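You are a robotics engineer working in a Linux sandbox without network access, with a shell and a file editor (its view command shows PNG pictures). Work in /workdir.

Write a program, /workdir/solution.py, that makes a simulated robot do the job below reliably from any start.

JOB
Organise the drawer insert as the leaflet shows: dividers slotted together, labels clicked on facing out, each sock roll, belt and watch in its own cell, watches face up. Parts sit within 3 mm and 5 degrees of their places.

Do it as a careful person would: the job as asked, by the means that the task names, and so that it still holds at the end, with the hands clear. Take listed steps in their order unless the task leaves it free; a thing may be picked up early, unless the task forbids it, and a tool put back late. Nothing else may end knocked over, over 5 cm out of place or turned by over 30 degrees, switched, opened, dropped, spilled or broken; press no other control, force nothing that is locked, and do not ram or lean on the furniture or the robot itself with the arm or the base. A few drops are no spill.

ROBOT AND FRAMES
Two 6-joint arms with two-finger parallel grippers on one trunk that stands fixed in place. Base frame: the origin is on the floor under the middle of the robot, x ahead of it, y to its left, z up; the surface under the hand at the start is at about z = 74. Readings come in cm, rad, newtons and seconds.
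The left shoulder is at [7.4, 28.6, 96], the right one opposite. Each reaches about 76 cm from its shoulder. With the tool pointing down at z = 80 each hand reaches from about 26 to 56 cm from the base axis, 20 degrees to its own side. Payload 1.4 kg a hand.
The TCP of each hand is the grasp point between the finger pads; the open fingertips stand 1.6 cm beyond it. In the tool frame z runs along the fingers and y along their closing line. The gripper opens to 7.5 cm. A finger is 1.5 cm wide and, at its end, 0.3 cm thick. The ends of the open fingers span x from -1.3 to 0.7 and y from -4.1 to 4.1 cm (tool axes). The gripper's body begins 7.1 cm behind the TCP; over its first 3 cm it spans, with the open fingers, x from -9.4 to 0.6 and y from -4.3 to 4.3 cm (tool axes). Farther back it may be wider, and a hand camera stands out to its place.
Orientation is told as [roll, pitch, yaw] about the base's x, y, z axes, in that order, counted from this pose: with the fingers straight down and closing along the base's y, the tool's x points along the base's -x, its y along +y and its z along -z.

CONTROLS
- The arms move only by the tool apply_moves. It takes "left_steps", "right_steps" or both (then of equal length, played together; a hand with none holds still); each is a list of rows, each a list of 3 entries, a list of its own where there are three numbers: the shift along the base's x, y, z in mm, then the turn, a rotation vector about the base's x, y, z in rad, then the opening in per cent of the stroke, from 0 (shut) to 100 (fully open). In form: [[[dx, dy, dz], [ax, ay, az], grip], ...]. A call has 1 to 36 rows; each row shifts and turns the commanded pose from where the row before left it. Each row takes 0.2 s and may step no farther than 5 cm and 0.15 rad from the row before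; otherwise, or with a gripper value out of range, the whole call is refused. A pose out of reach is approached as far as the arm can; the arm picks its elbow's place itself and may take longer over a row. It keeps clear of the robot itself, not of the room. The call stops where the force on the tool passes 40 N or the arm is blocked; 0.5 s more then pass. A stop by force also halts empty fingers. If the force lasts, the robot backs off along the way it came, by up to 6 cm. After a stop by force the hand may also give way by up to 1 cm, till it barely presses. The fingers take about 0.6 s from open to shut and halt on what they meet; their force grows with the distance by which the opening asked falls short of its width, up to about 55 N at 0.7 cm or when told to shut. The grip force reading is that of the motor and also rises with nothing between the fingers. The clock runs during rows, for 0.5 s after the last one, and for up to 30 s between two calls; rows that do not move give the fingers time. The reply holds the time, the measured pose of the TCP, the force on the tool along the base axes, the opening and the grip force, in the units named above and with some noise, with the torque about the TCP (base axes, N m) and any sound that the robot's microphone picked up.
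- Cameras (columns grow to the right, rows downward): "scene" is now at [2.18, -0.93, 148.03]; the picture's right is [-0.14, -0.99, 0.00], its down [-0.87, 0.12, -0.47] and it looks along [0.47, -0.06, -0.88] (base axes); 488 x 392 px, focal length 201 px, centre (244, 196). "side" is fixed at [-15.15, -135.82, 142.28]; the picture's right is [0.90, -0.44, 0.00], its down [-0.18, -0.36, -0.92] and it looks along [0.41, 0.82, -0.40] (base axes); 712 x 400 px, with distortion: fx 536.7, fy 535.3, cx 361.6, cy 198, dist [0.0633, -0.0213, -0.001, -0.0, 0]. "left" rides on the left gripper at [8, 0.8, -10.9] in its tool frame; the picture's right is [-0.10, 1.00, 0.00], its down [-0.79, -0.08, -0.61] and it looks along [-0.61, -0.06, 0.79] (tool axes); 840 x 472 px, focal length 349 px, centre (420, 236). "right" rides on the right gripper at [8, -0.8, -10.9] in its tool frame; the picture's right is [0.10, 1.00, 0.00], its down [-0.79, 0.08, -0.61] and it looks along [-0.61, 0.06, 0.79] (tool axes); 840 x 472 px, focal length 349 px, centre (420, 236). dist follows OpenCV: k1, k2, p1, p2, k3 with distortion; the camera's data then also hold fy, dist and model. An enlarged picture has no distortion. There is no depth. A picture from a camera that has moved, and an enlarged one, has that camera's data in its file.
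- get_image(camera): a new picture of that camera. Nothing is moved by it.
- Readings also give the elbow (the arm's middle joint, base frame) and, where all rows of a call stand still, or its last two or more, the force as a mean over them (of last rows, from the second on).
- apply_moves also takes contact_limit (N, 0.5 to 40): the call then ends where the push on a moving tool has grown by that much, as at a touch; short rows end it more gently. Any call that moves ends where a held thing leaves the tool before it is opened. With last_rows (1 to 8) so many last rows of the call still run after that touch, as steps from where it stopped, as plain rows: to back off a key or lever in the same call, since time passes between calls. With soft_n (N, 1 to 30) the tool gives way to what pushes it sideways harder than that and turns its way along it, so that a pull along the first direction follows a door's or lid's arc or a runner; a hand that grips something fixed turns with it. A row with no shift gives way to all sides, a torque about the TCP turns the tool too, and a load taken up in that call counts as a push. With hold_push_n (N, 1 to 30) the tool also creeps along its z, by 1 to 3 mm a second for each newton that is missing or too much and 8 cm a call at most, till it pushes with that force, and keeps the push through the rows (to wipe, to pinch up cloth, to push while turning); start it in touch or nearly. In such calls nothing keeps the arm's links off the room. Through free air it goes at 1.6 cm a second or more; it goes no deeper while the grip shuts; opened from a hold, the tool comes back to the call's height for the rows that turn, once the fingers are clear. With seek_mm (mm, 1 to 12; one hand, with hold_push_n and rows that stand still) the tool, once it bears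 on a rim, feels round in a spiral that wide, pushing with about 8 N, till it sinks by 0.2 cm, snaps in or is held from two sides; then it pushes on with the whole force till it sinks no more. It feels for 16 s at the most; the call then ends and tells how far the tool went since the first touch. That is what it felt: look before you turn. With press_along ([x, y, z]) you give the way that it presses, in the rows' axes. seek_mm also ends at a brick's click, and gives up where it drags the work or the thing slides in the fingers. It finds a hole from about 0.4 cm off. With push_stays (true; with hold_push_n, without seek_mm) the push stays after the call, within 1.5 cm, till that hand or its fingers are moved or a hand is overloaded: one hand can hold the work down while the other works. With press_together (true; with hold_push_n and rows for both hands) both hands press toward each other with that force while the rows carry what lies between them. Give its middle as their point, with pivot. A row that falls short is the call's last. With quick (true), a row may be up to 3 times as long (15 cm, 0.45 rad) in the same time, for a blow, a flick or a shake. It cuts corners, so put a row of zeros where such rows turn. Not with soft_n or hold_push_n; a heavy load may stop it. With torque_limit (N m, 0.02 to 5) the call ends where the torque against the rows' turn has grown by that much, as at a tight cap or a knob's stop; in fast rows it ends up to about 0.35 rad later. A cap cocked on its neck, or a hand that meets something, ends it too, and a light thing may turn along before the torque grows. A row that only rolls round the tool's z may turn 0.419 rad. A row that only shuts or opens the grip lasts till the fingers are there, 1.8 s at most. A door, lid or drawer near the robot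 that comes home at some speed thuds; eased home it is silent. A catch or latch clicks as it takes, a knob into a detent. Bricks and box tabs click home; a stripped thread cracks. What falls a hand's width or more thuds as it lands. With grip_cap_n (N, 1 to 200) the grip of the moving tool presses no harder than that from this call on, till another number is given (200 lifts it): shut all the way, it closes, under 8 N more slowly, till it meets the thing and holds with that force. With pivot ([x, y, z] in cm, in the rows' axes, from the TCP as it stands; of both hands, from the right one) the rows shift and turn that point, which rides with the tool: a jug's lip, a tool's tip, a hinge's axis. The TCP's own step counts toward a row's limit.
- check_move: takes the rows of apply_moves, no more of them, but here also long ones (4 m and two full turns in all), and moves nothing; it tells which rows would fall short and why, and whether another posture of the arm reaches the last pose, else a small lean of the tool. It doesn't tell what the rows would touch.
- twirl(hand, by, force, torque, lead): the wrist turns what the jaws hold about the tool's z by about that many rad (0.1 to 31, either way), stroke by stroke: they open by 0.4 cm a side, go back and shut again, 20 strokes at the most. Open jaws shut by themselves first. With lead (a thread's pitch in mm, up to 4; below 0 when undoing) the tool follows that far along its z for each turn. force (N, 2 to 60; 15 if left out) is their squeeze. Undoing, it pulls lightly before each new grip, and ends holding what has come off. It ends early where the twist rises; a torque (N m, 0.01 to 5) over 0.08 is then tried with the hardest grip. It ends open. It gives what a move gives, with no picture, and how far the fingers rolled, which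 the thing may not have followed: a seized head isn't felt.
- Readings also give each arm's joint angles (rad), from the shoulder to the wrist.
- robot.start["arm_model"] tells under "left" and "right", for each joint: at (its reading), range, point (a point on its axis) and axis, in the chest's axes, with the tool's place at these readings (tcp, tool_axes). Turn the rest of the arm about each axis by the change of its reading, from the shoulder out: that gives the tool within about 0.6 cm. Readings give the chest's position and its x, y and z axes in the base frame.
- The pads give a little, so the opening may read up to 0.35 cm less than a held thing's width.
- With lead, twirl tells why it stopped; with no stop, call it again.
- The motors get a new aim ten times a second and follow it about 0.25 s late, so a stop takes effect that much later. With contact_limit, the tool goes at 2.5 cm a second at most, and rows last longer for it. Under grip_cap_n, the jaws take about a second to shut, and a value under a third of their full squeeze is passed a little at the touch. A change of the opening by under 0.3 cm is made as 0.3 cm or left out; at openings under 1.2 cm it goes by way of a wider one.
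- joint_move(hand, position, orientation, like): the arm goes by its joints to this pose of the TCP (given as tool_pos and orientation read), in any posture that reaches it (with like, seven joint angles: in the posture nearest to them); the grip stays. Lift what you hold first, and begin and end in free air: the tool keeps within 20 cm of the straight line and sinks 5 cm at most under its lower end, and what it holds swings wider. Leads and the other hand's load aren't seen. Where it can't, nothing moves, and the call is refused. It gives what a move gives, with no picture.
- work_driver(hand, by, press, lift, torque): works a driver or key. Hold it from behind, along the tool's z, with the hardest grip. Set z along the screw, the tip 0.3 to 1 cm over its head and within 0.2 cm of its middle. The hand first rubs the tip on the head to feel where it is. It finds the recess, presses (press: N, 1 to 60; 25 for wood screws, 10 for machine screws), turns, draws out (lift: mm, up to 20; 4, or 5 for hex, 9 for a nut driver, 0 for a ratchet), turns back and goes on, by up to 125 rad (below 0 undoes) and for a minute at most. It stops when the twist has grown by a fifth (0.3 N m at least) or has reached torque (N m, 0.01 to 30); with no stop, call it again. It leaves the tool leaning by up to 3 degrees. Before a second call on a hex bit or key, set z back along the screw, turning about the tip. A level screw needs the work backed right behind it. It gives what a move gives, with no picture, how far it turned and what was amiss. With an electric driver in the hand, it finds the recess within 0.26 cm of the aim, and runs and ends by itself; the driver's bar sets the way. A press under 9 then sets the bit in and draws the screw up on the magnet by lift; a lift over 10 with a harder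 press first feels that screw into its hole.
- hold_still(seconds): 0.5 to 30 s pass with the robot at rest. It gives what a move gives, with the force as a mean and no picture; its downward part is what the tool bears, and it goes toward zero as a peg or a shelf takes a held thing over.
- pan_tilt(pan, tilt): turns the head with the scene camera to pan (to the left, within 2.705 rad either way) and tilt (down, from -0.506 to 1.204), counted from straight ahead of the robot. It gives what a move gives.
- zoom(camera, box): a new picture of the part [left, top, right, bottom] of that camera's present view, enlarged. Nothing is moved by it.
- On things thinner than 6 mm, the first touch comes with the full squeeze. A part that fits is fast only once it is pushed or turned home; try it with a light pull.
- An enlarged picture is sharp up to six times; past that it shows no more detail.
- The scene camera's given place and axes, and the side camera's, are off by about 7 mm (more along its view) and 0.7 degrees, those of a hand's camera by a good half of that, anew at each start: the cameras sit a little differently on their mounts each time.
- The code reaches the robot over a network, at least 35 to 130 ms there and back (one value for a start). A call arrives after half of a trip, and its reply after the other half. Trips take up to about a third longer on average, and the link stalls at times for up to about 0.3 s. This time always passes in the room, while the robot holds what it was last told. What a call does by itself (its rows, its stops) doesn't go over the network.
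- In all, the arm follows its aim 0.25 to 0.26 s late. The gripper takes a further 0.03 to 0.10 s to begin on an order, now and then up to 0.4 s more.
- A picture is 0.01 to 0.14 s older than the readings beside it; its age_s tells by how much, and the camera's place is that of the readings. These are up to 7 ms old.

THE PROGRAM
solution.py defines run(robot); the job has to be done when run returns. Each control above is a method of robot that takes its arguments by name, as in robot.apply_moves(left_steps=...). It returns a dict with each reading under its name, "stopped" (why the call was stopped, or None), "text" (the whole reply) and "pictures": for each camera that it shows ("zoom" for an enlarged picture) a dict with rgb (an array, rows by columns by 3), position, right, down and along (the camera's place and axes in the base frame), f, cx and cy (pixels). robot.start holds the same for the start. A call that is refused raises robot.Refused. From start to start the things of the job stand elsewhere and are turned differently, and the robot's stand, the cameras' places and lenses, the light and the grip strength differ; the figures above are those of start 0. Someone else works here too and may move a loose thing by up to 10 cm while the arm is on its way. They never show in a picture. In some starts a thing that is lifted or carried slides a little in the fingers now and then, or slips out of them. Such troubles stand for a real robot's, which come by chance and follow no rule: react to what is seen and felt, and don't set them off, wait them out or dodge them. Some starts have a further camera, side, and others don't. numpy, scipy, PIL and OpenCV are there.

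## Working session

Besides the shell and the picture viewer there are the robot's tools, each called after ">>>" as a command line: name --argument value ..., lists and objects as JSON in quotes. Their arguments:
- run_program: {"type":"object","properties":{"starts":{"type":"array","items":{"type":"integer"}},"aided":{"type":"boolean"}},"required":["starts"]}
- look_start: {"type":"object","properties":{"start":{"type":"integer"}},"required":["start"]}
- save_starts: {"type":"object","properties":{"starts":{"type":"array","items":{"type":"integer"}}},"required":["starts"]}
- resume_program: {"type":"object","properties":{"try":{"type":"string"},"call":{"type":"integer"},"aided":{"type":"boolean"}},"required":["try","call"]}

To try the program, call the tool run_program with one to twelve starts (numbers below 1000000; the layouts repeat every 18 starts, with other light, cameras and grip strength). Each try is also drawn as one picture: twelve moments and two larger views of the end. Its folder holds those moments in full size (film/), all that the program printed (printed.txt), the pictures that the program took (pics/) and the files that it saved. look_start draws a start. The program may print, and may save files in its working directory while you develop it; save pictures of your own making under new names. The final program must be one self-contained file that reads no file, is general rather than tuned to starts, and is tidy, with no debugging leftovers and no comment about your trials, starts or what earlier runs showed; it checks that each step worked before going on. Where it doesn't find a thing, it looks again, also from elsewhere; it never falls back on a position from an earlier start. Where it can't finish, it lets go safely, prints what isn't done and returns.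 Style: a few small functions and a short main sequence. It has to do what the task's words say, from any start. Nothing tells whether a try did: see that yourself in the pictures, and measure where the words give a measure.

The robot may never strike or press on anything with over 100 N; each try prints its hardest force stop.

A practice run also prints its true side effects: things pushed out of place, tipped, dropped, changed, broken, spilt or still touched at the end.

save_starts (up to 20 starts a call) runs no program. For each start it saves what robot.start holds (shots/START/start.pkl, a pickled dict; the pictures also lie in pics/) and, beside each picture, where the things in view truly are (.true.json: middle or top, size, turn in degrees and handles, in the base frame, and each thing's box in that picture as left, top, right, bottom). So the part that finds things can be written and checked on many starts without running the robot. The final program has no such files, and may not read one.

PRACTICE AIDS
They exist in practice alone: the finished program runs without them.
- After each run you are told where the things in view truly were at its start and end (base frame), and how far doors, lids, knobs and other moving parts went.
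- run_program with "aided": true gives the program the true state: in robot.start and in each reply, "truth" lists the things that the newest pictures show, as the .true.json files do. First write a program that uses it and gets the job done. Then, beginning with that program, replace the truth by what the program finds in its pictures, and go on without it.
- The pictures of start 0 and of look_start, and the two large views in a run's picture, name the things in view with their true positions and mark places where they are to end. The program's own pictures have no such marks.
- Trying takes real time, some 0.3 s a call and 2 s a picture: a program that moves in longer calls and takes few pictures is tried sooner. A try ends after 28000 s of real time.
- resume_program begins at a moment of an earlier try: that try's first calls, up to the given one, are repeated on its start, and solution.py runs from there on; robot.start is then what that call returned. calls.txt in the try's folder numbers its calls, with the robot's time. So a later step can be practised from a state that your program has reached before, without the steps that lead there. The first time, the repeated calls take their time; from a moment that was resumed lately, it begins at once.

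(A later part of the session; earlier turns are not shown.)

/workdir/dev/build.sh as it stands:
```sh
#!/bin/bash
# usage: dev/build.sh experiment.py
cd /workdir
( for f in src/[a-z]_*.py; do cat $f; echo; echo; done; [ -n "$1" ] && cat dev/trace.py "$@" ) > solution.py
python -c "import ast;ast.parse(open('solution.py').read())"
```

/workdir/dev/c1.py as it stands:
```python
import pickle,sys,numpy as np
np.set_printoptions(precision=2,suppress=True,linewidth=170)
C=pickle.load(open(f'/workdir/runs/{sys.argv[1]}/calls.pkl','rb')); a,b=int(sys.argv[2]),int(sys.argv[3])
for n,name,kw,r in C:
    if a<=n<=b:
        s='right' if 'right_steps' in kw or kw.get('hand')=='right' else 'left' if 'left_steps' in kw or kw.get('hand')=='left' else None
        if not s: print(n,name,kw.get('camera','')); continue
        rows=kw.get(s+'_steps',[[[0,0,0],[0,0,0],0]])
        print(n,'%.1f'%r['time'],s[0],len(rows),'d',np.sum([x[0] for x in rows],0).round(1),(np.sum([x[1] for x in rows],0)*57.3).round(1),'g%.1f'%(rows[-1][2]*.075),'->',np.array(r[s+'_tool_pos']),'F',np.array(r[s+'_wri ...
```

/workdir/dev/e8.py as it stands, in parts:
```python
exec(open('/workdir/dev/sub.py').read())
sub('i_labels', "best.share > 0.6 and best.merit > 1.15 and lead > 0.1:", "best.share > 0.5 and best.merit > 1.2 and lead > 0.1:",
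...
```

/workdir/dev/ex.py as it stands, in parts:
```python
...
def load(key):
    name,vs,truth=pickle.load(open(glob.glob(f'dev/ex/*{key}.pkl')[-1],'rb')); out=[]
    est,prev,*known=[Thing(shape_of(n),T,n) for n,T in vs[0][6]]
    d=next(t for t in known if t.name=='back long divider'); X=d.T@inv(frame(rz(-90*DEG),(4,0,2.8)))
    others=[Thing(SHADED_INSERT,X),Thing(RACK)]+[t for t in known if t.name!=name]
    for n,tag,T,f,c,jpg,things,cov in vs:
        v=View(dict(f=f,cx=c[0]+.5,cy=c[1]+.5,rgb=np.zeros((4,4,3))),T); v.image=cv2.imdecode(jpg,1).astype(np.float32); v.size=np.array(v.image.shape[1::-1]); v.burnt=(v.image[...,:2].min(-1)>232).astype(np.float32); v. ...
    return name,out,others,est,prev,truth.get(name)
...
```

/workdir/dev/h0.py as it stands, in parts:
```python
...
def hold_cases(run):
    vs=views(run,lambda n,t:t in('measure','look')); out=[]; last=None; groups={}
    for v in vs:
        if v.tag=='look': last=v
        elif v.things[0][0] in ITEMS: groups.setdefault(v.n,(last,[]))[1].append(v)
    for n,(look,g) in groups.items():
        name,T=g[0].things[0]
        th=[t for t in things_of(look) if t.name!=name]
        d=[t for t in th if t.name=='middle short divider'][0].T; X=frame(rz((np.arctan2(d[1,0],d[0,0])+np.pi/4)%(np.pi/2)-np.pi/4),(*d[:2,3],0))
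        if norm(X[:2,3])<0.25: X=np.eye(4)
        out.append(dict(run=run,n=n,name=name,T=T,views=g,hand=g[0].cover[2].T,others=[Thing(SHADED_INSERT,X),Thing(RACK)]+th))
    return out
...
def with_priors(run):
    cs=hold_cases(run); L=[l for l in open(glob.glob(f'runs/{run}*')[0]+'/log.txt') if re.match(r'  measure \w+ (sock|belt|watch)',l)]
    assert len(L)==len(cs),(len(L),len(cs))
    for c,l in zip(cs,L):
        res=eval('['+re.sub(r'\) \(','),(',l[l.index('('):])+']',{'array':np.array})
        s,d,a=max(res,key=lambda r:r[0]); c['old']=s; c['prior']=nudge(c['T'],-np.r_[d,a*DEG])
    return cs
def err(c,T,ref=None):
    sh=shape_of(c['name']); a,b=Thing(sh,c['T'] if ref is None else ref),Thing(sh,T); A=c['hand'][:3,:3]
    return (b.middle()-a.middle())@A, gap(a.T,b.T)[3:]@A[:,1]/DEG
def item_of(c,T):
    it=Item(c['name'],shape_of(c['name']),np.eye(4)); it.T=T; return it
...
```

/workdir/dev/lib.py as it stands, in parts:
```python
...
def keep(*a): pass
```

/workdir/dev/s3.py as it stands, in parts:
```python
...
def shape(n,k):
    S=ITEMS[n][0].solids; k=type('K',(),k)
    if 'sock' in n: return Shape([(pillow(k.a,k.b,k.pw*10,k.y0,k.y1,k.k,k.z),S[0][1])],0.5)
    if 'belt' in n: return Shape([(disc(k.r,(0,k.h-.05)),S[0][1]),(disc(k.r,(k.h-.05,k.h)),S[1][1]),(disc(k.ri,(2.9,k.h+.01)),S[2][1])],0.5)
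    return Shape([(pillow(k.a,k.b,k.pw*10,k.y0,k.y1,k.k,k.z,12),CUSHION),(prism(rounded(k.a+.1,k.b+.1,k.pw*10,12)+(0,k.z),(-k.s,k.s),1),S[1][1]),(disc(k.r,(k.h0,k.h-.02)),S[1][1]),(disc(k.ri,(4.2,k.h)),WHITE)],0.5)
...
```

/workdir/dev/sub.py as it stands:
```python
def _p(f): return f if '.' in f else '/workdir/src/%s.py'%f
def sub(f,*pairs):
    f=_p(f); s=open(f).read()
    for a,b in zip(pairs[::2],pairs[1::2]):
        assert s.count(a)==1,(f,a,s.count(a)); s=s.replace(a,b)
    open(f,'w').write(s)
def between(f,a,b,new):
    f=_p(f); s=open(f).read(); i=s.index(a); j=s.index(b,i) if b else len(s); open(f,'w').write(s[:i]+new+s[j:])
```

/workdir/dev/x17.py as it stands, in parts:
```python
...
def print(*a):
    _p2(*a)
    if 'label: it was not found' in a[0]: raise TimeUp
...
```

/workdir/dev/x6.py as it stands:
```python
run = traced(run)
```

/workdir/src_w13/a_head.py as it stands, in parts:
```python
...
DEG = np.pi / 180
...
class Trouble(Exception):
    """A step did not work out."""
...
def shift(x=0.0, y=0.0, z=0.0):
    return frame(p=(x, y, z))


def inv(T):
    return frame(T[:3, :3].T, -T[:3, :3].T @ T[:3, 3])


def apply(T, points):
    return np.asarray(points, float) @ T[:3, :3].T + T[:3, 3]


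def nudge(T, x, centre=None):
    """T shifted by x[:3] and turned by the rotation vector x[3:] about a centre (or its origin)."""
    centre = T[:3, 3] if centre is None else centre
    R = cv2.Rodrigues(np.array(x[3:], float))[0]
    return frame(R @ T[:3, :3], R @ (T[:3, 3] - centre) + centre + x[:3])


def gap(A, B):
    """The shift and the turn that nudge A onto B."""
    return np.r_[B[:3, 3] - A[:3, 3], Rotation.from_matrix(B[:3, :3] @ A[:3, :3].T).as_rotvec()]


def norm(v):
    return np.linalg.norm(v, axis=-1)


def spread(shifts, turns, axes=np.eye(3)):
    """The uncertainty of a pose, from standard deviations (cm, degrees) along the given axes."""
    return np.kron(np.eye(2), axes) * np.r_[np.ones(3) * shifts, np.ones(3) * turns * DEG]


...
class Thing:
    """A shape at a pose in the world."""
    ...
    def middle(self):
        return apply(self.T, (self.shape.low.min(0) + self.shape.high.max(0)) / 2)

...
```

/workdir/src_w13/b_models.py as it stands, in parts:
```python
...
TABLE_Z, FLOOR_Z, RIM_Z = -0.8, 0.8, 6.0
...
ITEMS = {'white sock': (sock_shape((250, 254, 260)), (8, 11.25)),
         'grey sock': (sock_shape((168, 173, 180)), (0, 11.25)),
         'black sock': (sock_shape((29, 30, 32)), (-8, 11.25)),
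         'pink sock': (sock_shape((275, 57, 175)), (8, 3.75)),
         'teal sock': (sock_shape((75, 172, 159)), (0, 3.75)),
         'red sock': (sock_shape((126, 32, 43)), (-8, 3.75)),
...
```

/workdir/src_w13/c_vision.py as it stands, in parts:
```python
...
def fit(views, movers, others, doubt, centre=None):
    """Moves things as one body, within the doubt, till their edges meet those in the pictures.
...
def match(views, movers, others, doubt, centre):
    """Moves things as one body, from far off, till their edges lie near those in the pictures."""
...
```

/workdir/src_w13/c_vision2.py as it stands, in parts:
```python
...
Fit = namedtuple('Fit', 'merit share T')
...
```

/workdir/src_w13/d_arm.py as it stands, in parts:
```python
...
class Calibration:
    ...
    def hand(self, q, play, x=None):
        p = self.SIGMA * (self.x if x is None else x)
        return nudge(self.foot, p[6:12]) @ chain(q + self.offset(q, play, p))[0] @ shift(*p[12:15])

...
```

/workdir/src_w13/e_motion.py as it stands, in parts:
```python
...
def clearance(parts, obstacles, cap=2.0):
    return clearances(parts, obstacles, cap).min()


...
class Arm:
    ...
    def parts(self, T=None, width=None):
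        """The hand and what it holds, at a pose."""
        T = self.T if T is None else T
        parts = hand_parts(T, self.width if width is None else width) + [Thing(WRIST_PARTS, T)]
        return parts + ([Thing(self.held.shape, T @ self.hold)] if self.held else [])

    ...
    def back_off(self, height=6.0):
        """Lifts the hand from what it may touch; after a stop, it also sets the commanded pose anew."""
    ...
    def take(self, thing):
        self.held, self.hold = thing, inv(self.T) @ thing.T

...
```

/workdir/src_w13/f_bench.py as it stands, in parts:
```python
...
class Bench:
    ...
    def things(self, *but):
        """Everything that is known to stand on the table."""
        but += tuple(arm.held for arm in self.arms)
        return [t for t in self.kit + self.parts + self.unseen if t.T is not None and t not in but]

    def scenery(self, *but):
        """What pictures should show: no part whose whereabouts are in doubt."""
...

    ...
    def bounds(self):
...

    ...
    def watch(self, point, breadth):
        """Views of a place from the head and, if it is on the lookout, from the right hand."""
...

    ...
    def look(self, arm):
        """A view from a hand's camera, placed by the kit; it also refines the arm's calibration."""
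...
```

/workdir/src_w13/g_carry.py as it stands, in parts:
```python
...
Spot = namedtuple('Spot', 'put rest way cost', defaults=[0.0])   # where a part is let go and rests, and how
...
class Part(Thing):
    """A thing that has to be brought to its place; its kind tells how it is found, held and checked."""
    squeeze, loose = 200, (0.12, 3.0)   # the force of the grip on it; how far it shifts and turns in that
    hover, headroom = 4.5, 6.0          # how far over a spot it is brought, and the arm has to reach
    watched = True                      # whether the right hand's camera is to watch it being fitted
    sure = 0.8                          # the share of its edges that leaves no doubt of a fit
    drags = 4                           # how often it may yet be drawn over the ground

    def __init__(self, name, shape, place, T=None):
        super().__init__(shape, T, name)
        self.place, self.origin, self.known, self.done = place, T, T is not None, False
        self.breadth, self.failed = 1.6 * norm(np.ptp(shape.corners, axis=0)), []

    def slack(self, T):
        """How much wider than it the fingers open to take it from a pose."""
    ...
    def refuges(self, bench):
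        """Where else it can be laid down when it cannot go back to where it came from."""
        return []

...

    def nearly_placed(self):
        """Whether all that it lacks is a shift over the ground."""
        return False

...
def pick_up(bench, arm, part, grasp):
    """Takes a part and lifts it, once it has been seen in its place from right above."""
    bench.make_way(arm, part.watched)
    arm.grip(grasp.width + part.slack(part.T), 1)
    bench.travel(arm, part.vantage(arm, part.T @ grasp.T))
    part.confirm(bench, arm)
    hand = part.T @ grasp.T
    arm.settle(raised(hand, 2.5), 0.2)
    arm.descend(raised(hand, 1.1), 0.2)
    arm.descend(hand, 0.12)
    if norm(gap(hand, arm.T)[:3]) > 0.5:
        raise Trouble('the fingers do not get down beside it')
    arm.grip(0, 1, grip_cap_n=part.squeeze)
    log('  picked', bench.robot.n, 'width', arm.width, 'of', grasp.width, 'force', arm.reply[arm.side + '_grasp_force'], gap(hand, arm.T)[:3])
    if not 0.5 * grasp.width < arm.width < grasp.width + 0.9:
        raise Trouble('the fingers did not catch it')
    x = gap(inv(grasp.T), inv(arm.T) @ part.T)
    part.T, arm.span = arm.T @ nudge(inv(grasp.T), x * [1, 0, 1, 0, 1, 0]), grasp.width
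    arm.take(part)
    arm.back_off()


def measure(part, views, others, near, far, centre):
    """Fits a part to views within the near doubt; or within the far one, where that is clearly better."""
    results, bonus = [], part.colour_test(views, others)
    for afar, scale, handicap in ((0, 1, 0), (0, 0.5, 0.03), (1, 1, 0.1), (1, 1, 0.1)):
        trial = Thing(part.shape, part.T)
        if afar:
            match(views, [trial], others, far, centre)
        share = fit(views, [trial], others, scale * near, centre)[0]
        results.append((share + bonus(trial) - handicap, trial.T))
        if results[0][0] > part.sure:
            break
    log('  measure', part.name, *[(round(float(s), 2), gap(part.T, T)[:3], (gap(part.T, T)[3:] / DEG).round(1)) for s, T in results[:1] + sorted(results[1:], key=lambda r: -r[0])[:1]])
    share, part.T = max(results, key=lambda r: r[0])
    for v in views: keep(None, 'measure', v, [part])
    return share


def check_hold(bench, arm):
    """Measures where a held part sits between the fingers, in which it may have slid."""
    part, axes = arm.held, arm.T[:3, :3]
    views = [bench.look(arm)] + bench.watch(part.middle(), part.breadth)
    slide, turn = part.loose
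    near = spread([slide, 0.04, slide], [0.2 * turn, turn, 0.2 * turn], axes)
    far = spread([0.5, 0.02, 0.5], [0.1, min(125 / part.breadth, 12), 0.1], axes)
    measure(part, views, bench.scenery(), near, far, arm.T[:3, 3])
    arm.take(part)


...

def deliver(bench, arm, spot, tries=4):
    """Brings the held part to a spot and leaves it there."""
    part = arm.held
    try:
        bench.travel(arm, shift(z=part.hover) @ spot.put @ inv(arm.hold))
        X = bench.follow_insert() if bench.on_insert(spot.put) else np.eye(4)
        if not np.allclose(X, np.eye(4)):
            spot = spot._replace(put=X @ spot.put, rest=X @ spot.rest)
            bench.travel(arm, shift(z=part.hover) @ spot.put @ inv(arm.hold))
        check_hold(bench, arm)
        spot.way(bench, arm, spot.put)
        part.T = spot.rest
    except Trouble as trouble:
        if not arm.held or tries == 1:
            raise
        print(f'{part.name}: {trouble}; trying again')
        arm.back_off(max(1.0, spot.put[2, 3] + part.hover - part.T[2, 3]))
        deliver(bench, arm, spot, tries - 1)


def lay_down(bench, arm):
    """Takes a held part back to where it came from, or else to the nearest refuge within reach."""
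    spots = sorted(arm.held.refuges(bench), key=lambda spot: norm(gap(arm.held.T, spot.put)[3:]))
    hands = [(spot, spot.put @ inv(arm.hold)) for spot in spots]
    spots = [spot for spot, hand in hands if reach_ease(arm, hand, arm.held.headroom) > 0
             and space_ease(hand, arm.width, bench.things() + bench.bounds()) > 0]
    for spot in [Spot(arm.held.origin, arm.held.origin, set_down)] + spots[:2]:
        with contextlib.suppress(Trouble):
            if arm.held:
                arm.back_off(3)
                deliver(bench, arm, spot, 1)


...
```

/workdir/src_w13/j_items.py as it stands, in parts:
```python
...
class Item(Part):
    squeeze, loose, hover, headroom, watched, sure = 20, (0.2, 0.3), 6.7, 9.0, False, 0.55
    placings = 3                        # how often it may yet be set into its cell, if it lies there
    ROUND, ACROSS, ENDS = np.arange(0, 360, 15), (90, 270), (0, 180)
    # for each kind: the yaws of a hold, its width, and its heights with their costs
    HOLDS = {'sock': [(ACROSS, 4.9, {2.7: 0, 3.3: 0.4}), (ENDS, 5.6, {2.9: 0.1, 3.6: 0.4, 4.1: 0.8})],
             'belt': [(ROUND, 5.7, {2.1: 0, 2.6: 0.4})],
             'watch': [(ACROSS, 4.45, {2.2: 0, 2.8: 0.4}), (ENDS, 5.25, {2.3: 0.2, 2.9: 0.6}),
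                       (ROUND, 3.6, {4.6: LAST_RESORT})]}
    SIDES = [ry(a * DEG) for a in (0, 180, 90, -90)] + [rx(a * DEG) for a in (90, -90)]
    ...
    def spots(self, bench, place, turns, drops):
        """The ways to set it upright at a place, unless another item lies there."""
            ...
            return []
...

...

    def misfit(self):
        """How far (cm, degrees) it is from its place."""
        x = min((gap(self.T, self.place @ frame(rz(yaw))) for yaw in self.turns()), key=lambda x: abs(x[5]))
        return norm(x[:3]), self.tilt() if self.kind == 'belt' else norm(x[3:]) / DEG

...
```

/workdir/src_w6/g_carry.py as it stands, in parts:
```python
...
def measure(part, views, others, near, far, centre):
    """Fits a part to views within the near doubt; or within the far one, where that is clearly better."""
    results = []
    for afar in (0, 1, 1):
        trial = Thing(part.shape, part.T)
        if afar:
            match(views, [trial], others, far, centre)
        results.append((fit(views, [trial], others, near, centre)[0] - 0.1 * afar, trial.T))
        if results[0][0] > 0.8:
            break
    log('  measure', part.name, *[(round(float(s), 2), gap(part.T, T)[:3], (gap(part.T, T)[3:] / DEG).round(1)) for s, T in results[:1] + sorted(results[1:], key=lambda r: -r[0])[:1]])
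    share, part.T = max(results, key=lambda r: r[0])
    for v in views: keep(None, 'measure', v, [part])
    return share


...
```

```bash
cd /workdir && python - <<'EOF'
exec(open('dev/sub.py').read())
sub('g_carry',
"""    sure = 0.8                          # the share of its edges that leaves no doubt of a fit
""","",
"        if results[0][0] > part.sure:","        if results[0][0] > 0.8:",
'''    def nearly_placed(self):
''','''    def find_hold(self, views, others, hand):
        """Fits it to views of the hand that holds it."""
        (slide, turn), axes = self.loose, hand[:3, :3]
        near = spread([slide, 0.04, slide], [0.2 * turn, turn, 0.2 * turn], axes)
        far = spread([0.5, 0.02, 0.5], [0.1, min(125 / self.breadth, 12), 0.1], axes)
        measure(self, views, others, near, far, hand[:3, 3])

    def nearly_placed(self):
''',
'''        check_hold(bench, arm)
        spot.way''','''        check_hold(bench, arm)
        if cramped(bench, arm, spot) and part.refuges(bench):
            tries = 1
            raise Trouble('it has shifted too far in the fingers')
        spot.way''',
'''    for spot in [Spot(arm.held.origin, arm.held.origin, set_down)] + spots[:2]:
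        with contextlib.suppress(Trouble):
            if arm.held:
                arm.back_off(3)
''','''    spots = [Spot(arm.held.origin, arm.held.origin, set_down)] + spots[:2]
    for spot in sorted(spots, key=lambda spot: cramped(bench, arm, spot)):
        with contextlib.suppress(Trouble):
            if arm.held:
                arm.back_off(np.clip(RIM_Z + 3 - apply(arm.held.T, arm.held.shape.corners)[:, 2].min(), 2, 7))
''',
'''def deliver(bench''','''def cramped(bench, arm, spot):
    """Whether the hand, as it now holds its part, would run into something at a spot."""
    return clearance(arm.parts(spot.put @ inv(arm.hold))[:4], bench.things() + bench.bounds(), 0.1) < -0.1


def deliver(bench''')
between('g_carry','    part, axes = arm.held, arm.T[:3, :3]\n','    arm.take(part)\n\n\ndef set_down','''    part = arm.held
    views = [bench.look(arm)] + bench.watch(part.middle(), part.breadth)
    part.find_hold(views, bench.scenery(), arm.T)
''')
sub('j_items',"squeeze, loose, hover, headroom, watched, sure = 20, (0.2, 0.3), 6.7, 9.0, False, 0.55","squeeze, hover, headroom, watched = 20, 6.7, 9.0, False",
'''    def misfit(self):''','''    def find_hold(self, views, others, hand):
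        """It may have slid some way; that it has turned too is only believed where nothing else fits."""
        axes, pads, fits = hand[:3, :3], apply(hand, (0, 0, 0.8)), []

        def attempt(sink, turn, reach):
            trial = Thing(self.shape, nudge(self.T, np.r_[0, 0, -sink, turn * DEG * axes[:, 1]], pads))
            free, centre = 6 if turn else 0.5, trial.middle()
            if reach:
                match(views, [trial], others, spread([reach, 0.02, reach], [0.1, free, 0.1], axes), centre)
            share = fit(views, [trial], others, spread([0.2, 0.04, 0.2], [0.1, free / 2, 0.1], axes), centre)[0]
            doubt = norm(trial.middle() - self.middle()) * (0.05 if share > 0.42 else 0.2) + 0.15 * bool(turn)
            return Fit(share - doubt, share, trial.T)

        for guesses in ([(0, 0, 0)], [(0, 0, 0.3), (0, 0, 0.6), (1, 0, 0.3)],
                        [(0, turn, 0.5) for turn in (15, -15, 35, -35, 55, -55)]):
            fits += [attempt(*guess) for guess in guesses]
            best = max(fits, key=lambda f: f.merit)
            if best.share > (0.6 if len(fits) == 1 else 0.5):
                break
        log('  measure', self.name, *[(round(float(f.share), 2), gap(self.T, f.T)[:3], (gap(self.T, f.T)[3:] / DEG).round(1)) for f in ([best] if best is fits[0] else [fits[0], best])])
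        self.T = best.T
        for v in views: keep(None, 'measure', v, [self])

    def misfit(self):''')
EOF
grep -n "RIM_Z" src/*.py | head -2
cat > dev/q7.py <<'EOF'
exec(open('/workdir/dev/h0.py').read())
LAST=[]
def log(*a): LAST[:]=a
R=np.random.default_rng(int(sys.argv[1])); D=[]
good=lambda d,a: norm(d)<.35 and abs(a)<8
for run in sys.argv[2:]:
    for c in with_priors(run):
        A=c['hand'][:3,:3]
        it=item_of(c,c['prior']); it.find_hold(c['views'],c['others'],c['hand']); ref=it.T; s=LAST[-1][0]; e=err(c,ref); p=err(c,ref,c['prior'])
        if not good(*e) or abs(p[1])>4: print(run,c['n'],c['name'],'rec',c['old'],'near',LAST[2][0],'now',s,'moved',p[0],'%.0f'%p[1],'vs rec',e[0],'%.0f'%e[1],flush=True)
        if s>.42:
            d=np.array([0,0,1.])+R.normal(size=3)*.3; d-=A[:,1]*(d@A[:,1]); T=shift(*d/norm(d)*R.uniform(.4,1.3))@ref
            it=item_of(c,T); it.find_hold(c['views'],c['others'],c['hand']); e=err(c,it.T,ref); D.append((good(*e),norm(e[0]),abs(e[1])))
            if not good(*e): print('   slide fails',run,c['n'],c['name'],s,LAST[-1][0],e[0],'%.0f'%e[1],flush=True)
print(len(D),np.mean(D,0))
EOF
export OMP_NUM_THREADS=1 OPENBLAS_NUM_THREADS=1
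(timeout 570 python dev/q7.py 0 042_start14{4,5,6,7,8,9} 042_start15{0,1,2,3,4,5} > /tmp/q7.txt 2>&1 &) ; timeout 570 python dev/q7.py 1 041_start13{3,4,5,7} 038_start1{28,30,31} 037_start1{12,16,20} 033_start10{2,5} 2>&1 | tail -40; sleep 5; cat /tmp/q7.txt | tail -40
```

```text
src/b_models.py:3:TABLE_Z, FLOOR_Z, RIM_Z = -0.8, 0.8, 6.0
src/b_models.py:40:        solids += [(box((12 * s, 13 * s), (-16, 16), (0, RIM_Z)), WHITE),
   slide fails 041_start133 635 grey sock 0.53 0.39 [-0.21  0.13 -0.52] -0
   slide fails 041_start133 790 red sock 0.59 0.52 [-0.39 -0.03  0.32] 0
041_start134 849 grey sock rec 0.53 near 0.51 now 0.54 moved [ 0.2  -0.11 -0.4 ] 1 vs rec [ 0.21 -0.13 -0.6 ] 1
   slide fails 042_start144 590 grey sock 0.53 0.27 [-0.07 -0.02 -0.88] 0
042_start145 807 red sock rec 0.43 near 0.3 now 0.61 moved [0.32 0.04 1.18] -1 vs rec [ 0.51 -0.05  0.7 ] -28
```

```bash
cd /workdir; ps aux --sort=-%cpu | head -6 | cut -c1-150; cat /tmp/q7.txt; free -m
```

```text
USER       PID %CPU %MEM    VSZ   RSS TTY      STAT START   TIME COMMAND
root         1  0.6  0.3  65696 13416 ?        S<Ll Jan03   2:06 /process_api --firecracker-init --addr 0.0.0.0:2024 --max-ws-buffer-size 32768 --bloc
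root      6868  0.2  0.0      0     0 ?        I    02:28   0:00 [kdamond.0]
root        51  0.1  0.0      0     0 ?        S    Jan03   0:33 [kswapd0]
   slide fails 042_start144 590 grey sock 0.53 0.27 [-0.07 -0.02 -0.88] 0
042_start145 807 red sock rec 0.43 near 0.3 now 0.61 moved [0.32 0.04 1.18] -1 vs rec [ 0.51 -0.05  0.7 ] -28
042_start145 821 red sock rec 0.36 near 0.27 now 0.53 moved [ 0.44 -0.09  0.69] -50 vs rec [ 2.29 -0.19  1.09] -45
               total        used        free      shared  buff/cache   available
Mem:            3984        2272        1768          13         135        1712
Swap:              0           0           0
```

```bash
cd /workdir && kill 6861; python - <<'EOF'
exec(open('dev/sub.py').read())
sub('dev/h0.py',"""    vs=views(run,lambda n,t:t in('measure','look')); out=[]; last=None; groups={}
    for v in vs:
        if v.tag=='look': last=v
        elif v.things[0][0] in ITEMS: groups.setdefault(v.n,(last,[]))[1].append(v)
""","""    import types
    looks={r[0]:r[6] for r in pickle.load(open(glob.glob(f'runs/{run}*')[0]+'/views.pkl','rb')) if r[1]=='look'}
    vs=views(run,lambda n,t:t=='measure'); out=[]; groups={}
    for v in vs:
        if v.things[0][0] in ITEMS: groups.setdefault(v.n,(types.SimpleNamespace(things=looks[max(k for k in looks if k<=v.n)]),[]))[1].append(v)
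""")
EOF
export OMP_NUM_THREADS=1 OPENBLAS_NUM_THREADS=1
(timeout 570 python dev/q7.py 0 042_start14{4,5,6,7,8,9} 042_start15{0,1,2,3,4,5} > /tmp/q7.txt 2>&1 &) ; timeout 560 python dev/q7.py 1 041_start13{3,4,5,7} 038_start1{28,30,31} 037_start1{12,16,20} 033_start10{2,5} 2>&1 | tail -40; sleep 15; cat /tmp/q7.txt | tail -40
```

```text
   slide fails 041_start133 635 grey sock 0.53 0.39 [-0.21  0.13 -0.52] -0
   slide fails 041_start133 790 red sock 0.59 0.52 [-0.39 -0.03  0.32] 0
041_start134 849 grey sock rec 0.53 near 0.51 now 0.54 moved [ 0.2  -0.11 -0.4 ] 1 vs rec [ 0.21 -0.13 -0.6 ] 1
   slide fails 041_start135 553 white sock 0.66 0.43 [ 0.16 -0.03 -0.51] 0
   slide fails 041_start135 794 black belt 0.51 0.58 [-0.28  0.04  1.02] 1
038_start128 583 grey sock rec 0.62 near 0.5 now 0.61 moved [-0.35  0.18  0.62] 0 vs rec [-0.15  0.12  0.41] 1
   slide fails 038_start128 583 grey sock 0.61 0.44 [-0.32  0.18  0.79] 1
   slide fails 038_start128 610 grey sock 0.51 0.48 [-0.12  0.12 -0.33] -0
038_start128 910 black belt rec 0.37 near 0.37 now 0.37 moved [-0.07 -0.02  0.1 ] -0 vs rec [ 0.24 -0.1   0.34] -10
038_start128 943 black belt rec 0.4 near 0.41 now 0.5 moved [-0.1  -0.03  0.42] -1 vs rec [-0.2  -0.13  0.39] -1
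038_start130 955 brown belt rec 0.42 near 0.37 now 0.36 moved [-0.05 -0.    0.16] 1 vs rec [-0.12  0.05  0.43] -0
038_start131 1209 brown belt rec 0.33 near 0.4 now 0.44 moved [-0.3   0.12  0.65] -1 vs rec [ 0.11 -0.02  0.29] 8
   slide fails 038_start131 1209 brown belt 0.44 0.52 [ 0.36  0.06 -0.44] -1
038_start131 1328 gold watch rec 0.35 near 0.27 now 0.39 moved [ 0.34 -0.03 -0.49] -2 vs rec [ 0.23 -0.01 -0.29] -1
   slide fails 037_start112 966 gold watch 0.54 0.52 [ 0.22 -0.08 -0.27] -1
   slide fails 037_start116 889 black belt 0.65 0.52 [-0.32  0.12  0.55] -1
037_start120 797 pink sock rec 0.69 near 0.68 now 0.68 moved [-0.11 -0.03  0.22] 0 vs rec [-0.05 -0.03  0.34] 28
   slide fails 037_start120 797 pink sock 0.68 0.7 [ 0.1   0.05 -0.35] 0
037_start120 804 pink sock rec 0.67 near 0.64 now 0.64 moved [0.   0.   0.09] 0 vs rec [-0.05  0.01 -0.1 ] -17
   slide fails 037_start120 1136 brown belt 0.53 0.44 [-0.25 -0.08  0.31] -1
   slide fails 037_start120 1219 gold watch 0.44 0.42 [ 0.5  -0.04 -0.65] -0
033_start102 732 grey sock rec 0.3 near 0.27 now 0.57 moved [-1.69 -0.01 -0.59] -39 vs rec [-0.32 -0.04 -0.05] -25
   slide fails 033_start102 772 grey sock 0.66 0.58 [-0.48 -0.04  0.37] 0
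033_start102 813 black sock rec 0.42 near 0.47 now 0.66 moved [ 0.44 -0.01 -0.14] 0 vs rec [ 0.37 -0.02 -0.24] -1
   slide fails 033_start102 1043 brown belt 0.47 0.32 [-0.31  0.02 -0.84] -0
033_start105 700 grey sock rec 0.32 near 0.26 now 0.72 moved [ 0.37 -0.06  1.09] 0 vs rec [-0.04 -0.04 -0.25] 12
   slide fails 033_start105 1014 black belt 0.5 0.44 [-0.26  0.03 -0.5 ] 0
166 [0.91 0.08 0.4 ]
   slide fails 042_start144 590 grey sock 0.53 0.27 [-0.07 -0.02 -0.88] 0
042_start145 807 red sock rec 0.43 near 0.3 now 0.61 moved [0.32 0.04 1.18] -1 vs rec [ 0.51 -0.05  0.7 ] -28
042_start145 821 red sock rec 0.36 near 0.27 now 0.53 moved [ 0.44 -0.09  0.69] -50 vs rec [ 2.29 -0.19  1.09] -45
042_start145 830 red sock rec 0.38 near 0.27 now 0.35 moved [-0.43 -0.03  0.55] -0 vs rec [0.98 0.1  1.04] 4
042_start145 845 red sock rec 0.33 near 0.22 now 0.39 moved [-0.12  0.01  0.87] -0 vs rec [0.1 0.  0.8] -0
042_start145 1013 brown belt rec 0.28 near 0.33 now 0.58 moved [-0.85 -0.03 -0.28] -61 vs rec [-0.87 -0.02 -0.3 ] -61
042_start145 1024 brown belt rec 0.31 near 0.4 now 0.58 moved [-0.84 -0.08 -0.35] -57 vs rec [-0.78 -0.11 -0.46] -57
042_start145 1039 brown belt rec 0.3 near 0.37 now 0.61 moved [-0.83  0.06 -0.06] -57 vs rec [-0.7  -0.02 -0.5 ] -57
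042_start145 1057 brown belt rec 0.36 near 0.4 now 0.63 moved [-0.72  0.01 -0.46] -57 vs rec [-0.71 -0.   -0.57] -56
042_start145 1106 brown belt rec 0.19 near 0.22 now 0.22 moved [ 0.05 -0.09 -0.18] -0 vs rec [ 0.32 -0.03 -0.62] 0
   slide fails 042_start146 573 grey sock 0.43 0.32 [-1.42 -0.03 -0.07] 0
   slide fails 042_start147 867 gold watch 0.49 0.45 [ 0.56 -0.07 -0.45] 4
042_start149 894 brown belt rec 0.43 near 0.44 now 0.46 moved [-0.08 -0.11  0.42] 2 vs rec [-0.1  -0.03  0.44] 2
   slide fails 042_start149 983 gold watch 0.43 0.27 [-0.51 -0.02 -1.02] 0
   slide fails 042_start150 574 grey sock 0.46 0.35 [-0.54  0.12 -1.14] -0
   slide fails 042_start151 649 grey sock 0.5 0.33 [-0.35 -0.01 -1.02] -0
   slide fails 042_start151 894 brown belt 0.52 0.51 [-0.15 -0.01  0.41] 0
   slide fails 042_start151 951 gold watch 0.47 0.41 [ 0.09  0.02 -0.87] -0
   slide fails 042_start152 679 grey sock 0.46 0.43 [-0.08  0.08 -0.48] 0
   slide fails 042_start152 709 grey sock 0.65 0.56 [-0.58 -0.12  0.78] -0
   slide fails 042_start154 592 grey sock 0.5 0.35 [-0.39  0.02 -0.36] -0
   slide fails 042_start155 657 white sock 0.65 0.58 [ 0.15 -0.03  0.51] 18
159 [0.92 0.1  0.47]
```

```bash
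cd /workdir && grep -E "^MOVE|^PRINT|^DRAG|NO PLAN|judged" runs/042_start152/log.txt | sed -E 's/ +/ /g; s/\[ /[/g; s/ \]/]/g' | cut -c1-170 | sed -n '1,4p;14,70p'; grep -n "^PLATFORM" -A6 src/b_models.py
```

```text
MOVE back long divider 53 left 0.4 from [2. 20.5 2.] [yaw -0 lean 0] to [4. 0. 2.8] [yaw -90 lean 0] slot_divider t 162.6
PRINT 92 back long divider: it is not seated
MOVE front long divider 104 left 0.4 from [2. 24.3 2.] [yaw -0 lean 10] to [-4. 0. 2.8] [yaw -90 lean 10] slot_divider t 259.0
MOVE right short divider 144 left 0.4 from [2. 28.1 2.] [yaw -0 lean 10] to [0. -7.5 2.8] [yaw -0 lean 10] slot_divider t 320.4
MOVE yellow label 483 left 4.4 from [1.99 27.96 0.89] [yaw 90 lean 1] to [2. 28. 0.89] [yaw -0 lean 0] set_down t 1003.1
MOVE yellow label 510 left 4.4 from [1.86 28. 0.92] [yaw -0 lean 38] to [-8.3 15.5 6.7] [yaw 90 lean -52] hang_label t 1063.7
MOVE yellow label 539 left 1.68 from [-8.27 15.5 6.] [yaw 0 lean -0] to [-12.5 -11.25 6.] [yaw -90 lean -0] click_label t 1119.8
 judged white sock 33.35 6.1 False
MOVE white sock 585 left 4.9 from [6.45 -22.05 -0.06] [yaw -96 lean 35] to [8. 11.25 0.95] [yaw -90 lean 35] set_down t 1174.4
 judged white sock 0.1 0.5 True
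MOVE grey sock 622 left 5.6 from [-10.97 -32.91 -0.11] [yaw -76 lean 34] to [0. 11.25 1.4] [yaw -0 lean 35] set_down t 1310.2
PRINT 630 grey sock: the left arm stopped: row 1 (row 1: the arm would meet the robot's body; short by 0.3 cm and 0.0 rad)
 judged grey sock 45.57 75.2 False
MOVE grey sock 644 left 5.6 from [-10.98 -32.97 0.] [yaw -75 lean 35] to [0. 11.25 1.9] [yaw -0 lean 35] set_down t 1342.9
PRINT 654 grey sock: the left arm stopped: row 3 (row 3: the arm would meet the robot's body; short by 0.4 cm and 0.017 rad)
 judged grey sock 45.55 75.0 False
MOVE grey sock 668 right 4.9 from [-10.96 -32.95 0.] [yaw 15 lean 0] to [6. -24. 0.15] [yaw -0 lean 0] set_down t 1448.5
 judged grey sock 35.75 89.1 False
MOVE grey sock 697 right 4.9 from [5.99 -23.99 0.] [yaw -1 lean 35] to [0. 11.25 0.95] [yaw 90 lean 35] set_down t 1506.1
 judged grey sock 0.09 0.4 True
MOVE black sock 728 right 4.9 from [6.46 -39.72 -0.01] [yaw -84 lean 21] to [-8. 11.25 1.4] [yaw 90 lean 20] set_down t 1553.0
PRINT 737 black sock: the fingers did not catch it
 judged black sock 49.88 2.3 False
MOVE black sock 753 right 4.9 from [-0.31 -38.03 0.] [yaw -88 lean 20] to [-8. 11.25 1.4] [yaw 90 lean 20] set_down t 1654.7
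 judged black sock 0.3 1.0 False
DRAG black sock 786 [-0.03 -0.3] ('left', '[yaw 64 lean 0]')
 judged black sock 0.23 1.1 True
MOVE pink sock 809 left 4.9 from [-2.26 -22.07 -0.01] [yaw -97 lean 20] to [8. 3.75 0.95] [yaw -90 lean 20] set_down t 1786.2
 judged pink sock 0.07 0.7 True
MOVE teal sock 844 right 4.9 from [15.93 -35.59 0.08] [yaw -69 lean 21] to [0. 3.75 0.95] [yaw 90 lean 20] set_down t 1709.2
 judged teal sock 0.04 0.4 True
 judged red sock 47.12 11.2 False
MOVE red sock 891 right 4.9 from [-6.64 -43.34 0.] [yaw -101 lean 20] to [-8. 3.75 0.95] [yaw 90 lean 20] set_down t 1981.4
 judged red sock 0.08 0.2 True
MOVE black belt 927 right 5.7 from [11.43 -49.78 -0.73] [yaw 60 lean 19] to [8. -3.75 1.4] [yaw 45 lean 20] set_down t 2037.1
PRINT 939 black belt: the right arm stopped: stopped in row 10 (right hand): the held thing left the tool; the commanded pose is now the measured one
 judged black belt 46.0 0.0 False
MOVE black belt 950 right 5.7 from [11.24 -49.61 -0.8] [yaw -101 lean 20] to [8. -3.75 1.4] [yaw 45 lean 20] set_down t 2124.6
 judged black belt 0.18 0.0 True
MOVE brown belt 988 left 5.7 from [-11.25 -21.95 -0.05] [yaw 15 lean -2] to [0. -3.75 0.95] [yaw -90 lean 0] set_down t 2224.0
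 judged brown belt 0.11 0.0 True
MOVE cream belt 1049 right 5.7 from [-2.39 -30.98 -0.12] [yaw -75 lean 9] to [-8. -3.75 1.9] [yaw 45 lean 10] set_down t 2195.8
 judged cream belt 0.12 0.0 True
MOVE gold watch 1080 right 4.45 from [15.39 -19.72 0.04] [yaw 8 lean 10] to [8. -11.25 0.95] [yaw 90 lean 10] set_down t 2395.7
 judged gold watch 0.08 2.7 True
 judged blue watch 32.03 89.1 False
MOVE blue watch 1126 right 4.45 from [-13.67 -40.21 0.] [yaw -1 lean 0] to [0. -11.25 0.95] [yaw 90 lean 0] set_down t 2559.0
PRINT 1149 blue watch: the fingers do not get down beside it
PRINT 1158 blue watch: the right arm stopped: row 22 (row 22: the arm would meet the robot's body; short by 0.2 cm and 0.07 rad)
 judged blue watch 31.57 78.8 False
MOVE blue watch 1168 right 4.45 from [-13.74 -39.66 0.] [yaw -11 lean 0] to [0. -11.25 0.95] [yaw 90 lean 0] set_down t 2651.8
PRINT 1172 blue watch: the right arm stopped: row 4 (row 4: the arm would meet the robot's body; short by 0.7 cm and 0.017 rad)
 judged blue watch 31.54 77.0 False
MOVE blue watch 1184 right 4.45 from [-13.8 -39.6 0.] [yaw -13 lean -25] to [-2. -32. 0.15] [yaw -90 lean -25] set_down t 2698.6
 judged blue watch 20.85 0.5 False
MOVE blue watch 1225 right 4.45 from [-1.85 -32.01 0.] [yaw 90 lean 0] to [0. -11.25 0.95] [yaw 90 lean 0] set_down t 2766.3
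 judged blue watch 0.32 0.9 False
DRAG blue watch 1272 [0.2 0.26] ('right', '[yaw 130 lean 0]')
 judged blue watch 0.19 0.8 True
MOVE red watch 1299 right 4.45 from [6.04 -32.18 -0.07] [yaw 6 lean -0] to [-8. -11.25 1.4] [yaw 90 lean 0] set_down t 2921.0
 judged red watch 0.09 0.7 True
77:PLATFORM = Shape([(box((-30, 15.3), (-47, 47), (78, 85.4)), (42, 43, 46))], 1.5)
78-
79-
80-@functools.lru_cache(None)
81-def clutter(x, y):
82-    """The back of the table, where other things lie; but there is a bay around a part at x, y."""
83-    ys, fronts = (-90, y - 13, y - 7, y + 7, y + 13, 90), np.maximum(24, (0, x - 3, x + 5, x - 3, 0))
```

```bash
cd /workdir && python dev/c1.py 042_start152 627 633 | cut -c1-260;  python dev/c1.py 042_start152 1156 1160 | cut -c1-260; grep -c "meet the robot" runs/03[3789]*/printed.txt runs/04*/printed.txt | grep -v ":0"
```

```text
627 1321.6 l 2 d [-2.4  7.5 -7.3] [1.9 0.5 0. ] g6.8 -> [ 23.31 -27.97  83.68] F [ 1. -1.  1.] w 6.74 0.1  
628 1323.2 l 5 d [  0.8  -4.2 -11.8] [-1.1 -0.3 -0. ] g6.8 -> [ 23.32 -28.23  82.99] F [1. 0. 2.] w 6.74 0.1  
629 1324.4 l 3 d [-1.7 -0.5  0.1] [-0.1  0.1 -1.2] g6.8 -> [ 23.16 -28.    82.39] F [ 1. -2.  1.] w 6.74 0.1  
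630 1325.2 l 4 d [ -0.8  -0.2 -11. ] [-0.1  0.5  0.6] g6.8 -> [ 23.16 -28.    82.39] F [ 0. -2.  1.] w 6.74 0.0  
631 1326.8 l 3 d [0. 0. 0.] [0. 0. 0.] g7.5 -> [ 23.16 -27.99  82.38] F [ 1. -0.  0.] w 7.45 0.2  
632 1329.6 l 11 d [ 6.7  1.6 75.4] [-1.3 -0.4 -0. ] g7.5 -> [ 23.55 -27.87  87.87] F [ 0. -0. -2.] w 7.45 0.0  
633 1330.5 l 1 d [0 0 0] [0. 0. 0.] g0.0 -> [ 23.55 -27.83  87.89] F [ 0.  0. -0.] w 7.45 0.0  
1156 2629.9 r 19 d [-31.6  63.8  -8.3] [-34.9 -12.5  35.5] g7.5 -> [ 21.26 -29.63  86.05] F [ 1. -0.  0.] w 7.5 0.1  
1157 get_image right
1158 2635.2 r 36 d [  5.  -33.3  18.5] [23.7 46.3 81.7] g7.5 -> [ 20.2  -30.99  87.45] F [-4.  0. -1.] w 7.5 0.0  
1159 2636.4 r 3 d [0. 0. 0.] [0. 0. 0.] g7.5 -> [ 20.21 -30.99  87.45] F [-4. -0. -2.] w 7.5 0.0  
1160 2639.2 r 11 d [-2.9 27.1 59.1] [ 1.5 -0.6 -0.2] g7.5 -> [ 20.04 -28.5   93.11] F [ 0. -1. -2.] w 7.5 0.0  
```

```bash
cd /workdir && dev/build.sh dev/x6.py
```

```text
(no output)
```

>>> run_program --starts '[145,105,102,148]'

```text
start 145: the program ran to its end; ended at 2321 s after 1070 calls; force stops 0; side effects: none; picture: runs/043_start145/film.png
truly, at the start (base frame, cm): drawer insert middle [45.9, -4.0, 78.0], turned -91.0 degrees; long divider middle [48.2, 16.4, 76.8], turned -1.0 degrees; long divider middle [48.2, 20.2, 76.8], turned -1.0 degrees; short divider middle [48.3, 24.0, 76.8], turned -1.0 degrees; short divider middle [48.4, 27.8, 76.8], turned -1.0 degrees; short divider middle [48.4, 31.6, 76.8], turned -1.0 degrees; sock roll middle [52.0, -26.1, 77.2], turned -97.0 degrees; sock roll middle [34.4, -34.7, 77.2], turned -91.0 degrees; sock roll middle [51.7, -43.7, 77.2], turned -85.0 degrees; sock roll middle [43.2, -26.0, 77.2], turned -97.0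 degrees; sock roll middle [60.5, -35.1, 77.2], turned -91.0 degrees; sock roll middle [43.0, -43.6, 77.2], turned -85.0 degrees; coiled belt middle [60.6, -48.8, 76.2], turned 144.0 degrees; coiled belt middle [34.5, -25.9, 76.3], turned 19.0 degrees; coiled belt middle [43.1, -34.8, 76.3], turned 129.0 degrees; padded watch middle [62.1, -25.4, 77.0], turned 55.0 degrees
truly, at the end (base frame, cm): drawer insert middle [45.9, -4.0, 78.0], turned -91.0 degrees; long divider middle [49.8, -4.1, 77.6], turned -91.0 degrees; long divider middle [41.8, -3.9, 77.6], turned -91.0 degrees; short divider middle [45.8, -11.5, 77.6], turned -1.0 degrees; short divider middle [45.8, -4.0, 77.6], turned -1.0 degrees; short divider middle [46.0, 3.5, 77.6], turned -1.0 degrees; sock roll middle [54.0, 7.1, 78.0], turned -89.0 degrees; sock roll middle [45.8, 7.3, 78.0], turned -89.0 degrees; sock roll middle [37.9, 7.2, 78.0], turned 89.0 degrees; sock roll middle [53.7, -0.3, 78.0], turned -91.0 degrees; sock roll middle [46.0, -0.2, 78.0], turned -90.0 degrees; sock roll middle [37.8, -0.3, 78.0], turned 89.0 degrees; coiled belt middle [53.5, -8.0, 77.1], turned -146.0 degrees; coiled belt middle [45.7, -7.8, 77.1], turned -171.0 degrees; coiled belt middle [38.0, -7.6, 77.1], turned 84.0 degrees; padded watch middle [53.7, -15.3, 77.8], turned 88.0 degrees
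The drawer insert is organised.

start 105: the program ran to its end; ended at 2859 s after 1258 calls; force stops 0; side effects: none; picture: runs/043_start105/film.png
truly, at the start (base frame, cm): drawer insert middle [50.5, 6.0, 78.0], turned -90.0 degrees; long divider middle [52.5, 26.5, 76.8], turned 0.0 degrees; long divider middle [52.5, 30.3, 76.8], turned 0.0 degrees; short divider middle [52.5, 34.1, 76.8], turned 0.0 degrees; short divider middle [52.5, 37.9, 76.8], turned 0.0 degrees; short divider middle [52.5, 41.7, 76.8], turned 0.0 degrees; sock roll middle [56.9, -16.0, 77.2], turned -96.0 degrees; sock roll middle [39.5, -24.8, 77.2], turned -90.0 degrees; sock roll middle [56.9, -33.6, 77.2], turned -84.0 degrees; sock roll middle [48.2, -16.0, 77.2], turned -96.0 degrees; sock roll middle [64.9, -27.8, 77.2], turned 92.0 degrees; sock roll middle [48.2, -33.6, 77.2], turned -84.0 degrees; coiled belt middle [66.1, -36.9, 76.3], turned -39.0 degrees; coiled belt middle [39.7, -17.6, 76.3], turned -1.0 degrees; coiled belt middle [48.2, -24.8, 76.3], turned 130.0 degrees; padded watch middle [68.4, -10.2, 77.0], turned 119.0 degrees
truly, at the end (base frame, cm): drawer insert middle [50.5, 6.0, 78.0], turned -90.0 degrees; long divider middle [54.5, 6.0, 77.6], turned -90.0 degrees; long divider middle [46.5, 6.0, 77.6], turned -90.0 degrees; short divider middle [50.5, -1.5, 77.6], turned 0.0 degrees; short divider middle [50.5, 6.0, 77.6], turned 0.0 degrees; short divider middle [50.5, 13.5, 77.6], turned 0.0 degrees; sock roll middle [58.5, 17.2, 78.0], turned -89.0 degrees; sock roll middle [50.6, 17.3, 78.0], turned -91.0 degrees; sock roll middle [42.6, 17.3, 78.0], turned 90.0 degrees; sock roll middle [58.3, 9.8, 78.0], turned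 -88.0 degrees; sock roll middle [50.3, 9.7, 78.0], turned 90.0 degrees; sock roll middle [42.5, 9.7, 78.0], turned 90.0 degrees; coiled belt middle [58.9, 2.1, 77.1], turned -57.0 degrees; coiled belt middle [50.3, 2.1, 77.1], turned -61.0 degrees; coiled belt middle [42.6, 2.3, 77.1], turned 70.0 degrees; padded watch middle [58.5, -5.3, 77.8], turned 88.0 degrees
The drawer insert is organised.

start 102: the program ran to its end; ended at 2564 s after 1192 calls; force stops 0; side effects: none; picture: runs/043_start102/film.png
truly, at the start (base frame, cm): drawer insert middle [50.4, -3.5, 78.0], turned -92.0 degrees; long divider middle [53.0, 17.0, 76.8], turned -2.0 degrees; long divider middle [53.1, 20.8, 76.8], turned -2.0 degrees; short divider middle [53.2, 24.6, 76.8], turned -2.0 degrees; short divider middle [53.4, 28.4, 76.8], turned -2.0 degrees; short divider middle [53.5, 32.2, 76.8], turned -2.0 degrees; sock roll middle [56.2, -25.6, 77.2], turned -98.0 degrees; sock roll middle [38.6, -33.9, 77.2], turned -92.0 degrees; sock roll middle [55.7, -43.2, 77.2], turned -86.0 degrees; sock roll middle [47.5, -25.4, 77.2], turned -98.0 degrees; sock roll middle [64.7, -34.7, 77.2], turned -92.0 degrees; sock roll middle [47.0, -43.0, 77.2], turned -86.0 degrees; coiled belt middle [61.1, -52.8, 75.5], turned 11.0 degrees; coiled belt middle [35.9, -25.7, 76.3], turned 85.0 degrees; coiled belt middle [47.3, -34.2, 76.3], turned 128.0 degrees; padded watch middle [64.9, -25.9, 77.0], turned -92.0 degrees
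truly, at the end (base frame, cm): drawer insert middle [50.4, -3.4, 78.0], turned -92.0 degrees; long divider middle [54.4, -3.5, 77.6], turned -92.0 degrees; long divider middle [46.4, -3.2, 77.6], turned -92.0 degrees; short divider middle [50.2, -10.9, 77.6], turned -2.0 degrees; short divider middle [50.4, -3.4, 77.6], turned -2.0 degrees; short divider middle [50.7, 4.1, 77.6], turned -2.0 degrees; sock roll middle [58.8, 7.6, 78.0], turned -92.0 degrees; sock roll middle [50.9, 7.7, 78.0], turned -93.0 degrees; sock roll middle [42.6, 8.2, 78.0], turned -92.0 degrees; sock roll middle [58.3, 0.2, 78.0], turned -93.0 degrees; sock roll middle [50.5, 0.4, 78.0], turned -91.0 degrees; sock roll middle [42.5, 0.6, 78.0], turned 88.0 degrees; coiled belt middle [58.5, -7.2, 77.1], turned 100.0 degrees; coiled belt middle [50.5, -6.9, 77.1], turned 135.0 degrees; coiled belt middle [42.2, -6.9, 77.1], turned -82.0 degrees; padded watch middle [58.1, -14.9, 77.8], turned -92.0 degrees
The drawer insert is organised.

start 148: the program ran to its end; ended at 2784 s after 1233 calls; force stops 0; side effects: none; picture: runs/043_start148/film.png
truly, at the start (base frame, cm): drawer insert middle [40.5, 6.0, 78.0], turned -90.0 degrees; long divider middle [42.5, 26.5, 76.8], turned 0.0 degrees; long divider middle [42.5, 30.3, 76.8], turned 0.0 degrees; short divider middle [42.5, 34.1, 76.8], turned 0.0 degrees; short divider middle [42.5, 37.9, 76.8], turned 0.0 degrees; short divider middle [42.5, 41.7, 76.8], turned 0.0 degrees; sock roll middle [46.9, -16.0, 77.2], turned -96.0 degrees; sock roll middle [29.5, -24.8, 77.2], turned -90.0 degrees; sock roll middle [46.9, -33.6, 77.2], turned -84.0 degrees; sock roll middle [39.9, -16.1, 77.2], turned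 2.0 degrees; sock roll middle [55.1, -27.4, 77.2], turned -70.0 degrees; sock roll middle [38.0, -35.1, 77.2], turned -96.0 degrees; coiled belt middle [51.4, -43.6, 75.5], turned -136.0 degrees; coiled belt middle [29.5, -16.0, 76.3], turned 20.0 degrees; coiled belt middle [38.2, -24.8, 76.3], turned 130.0 degrees; padded watch middle [56.0, -18.5, 77.0], turned -48.0 degrees
truly, at the end (base frame, cm): drawer insert middle [40.5, 6.1, 78.0], turned -90.0 degrees; long divider middle [44.5, 6.1, 77.6], turned -90.0 degrees; long divider middle [36.5, 6.1, 77.6], turned -90.0 degrees; short divider middle [40.5, -1.4, 77.6], turned 0.0 degrees; short divider middle [40.5, 6.1, 77.6], turned 0.0 degrees; short divider middle [40.5, 13.6, 77.6], turned 0.0 degrees; sock roll middle [48.5, 17.4, 78.0], turned -89.0 degrees; sock roll middle [40.6, 17.4, 78.0], turned -91.0 degrees; sock roll middle [32.4, 17.3, 78.0], turned 89.0 degrees; sock roll middle [48.5, 9.8, 78.0], turned -91.0 degrees; sock roll middle [40.5, 9.6, 78.0], turned -92.0 degrees; sock roll middle [32.5, 9.8, 78.0], turned 90.0 degrees; coiled belt middle [48.4, 2.1, 77.1], turned -6.0 degrees; coiled belt middle [40.4, 2.3, 77.1], turned -170.0 degrees; coiled belt middle [32.3, 2.3, 77.1], turned -110.0 degrees; padded watch middle [48.5, -5.3, 77.8], turned 89.0 degrees
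The drawer insert is organised.
```

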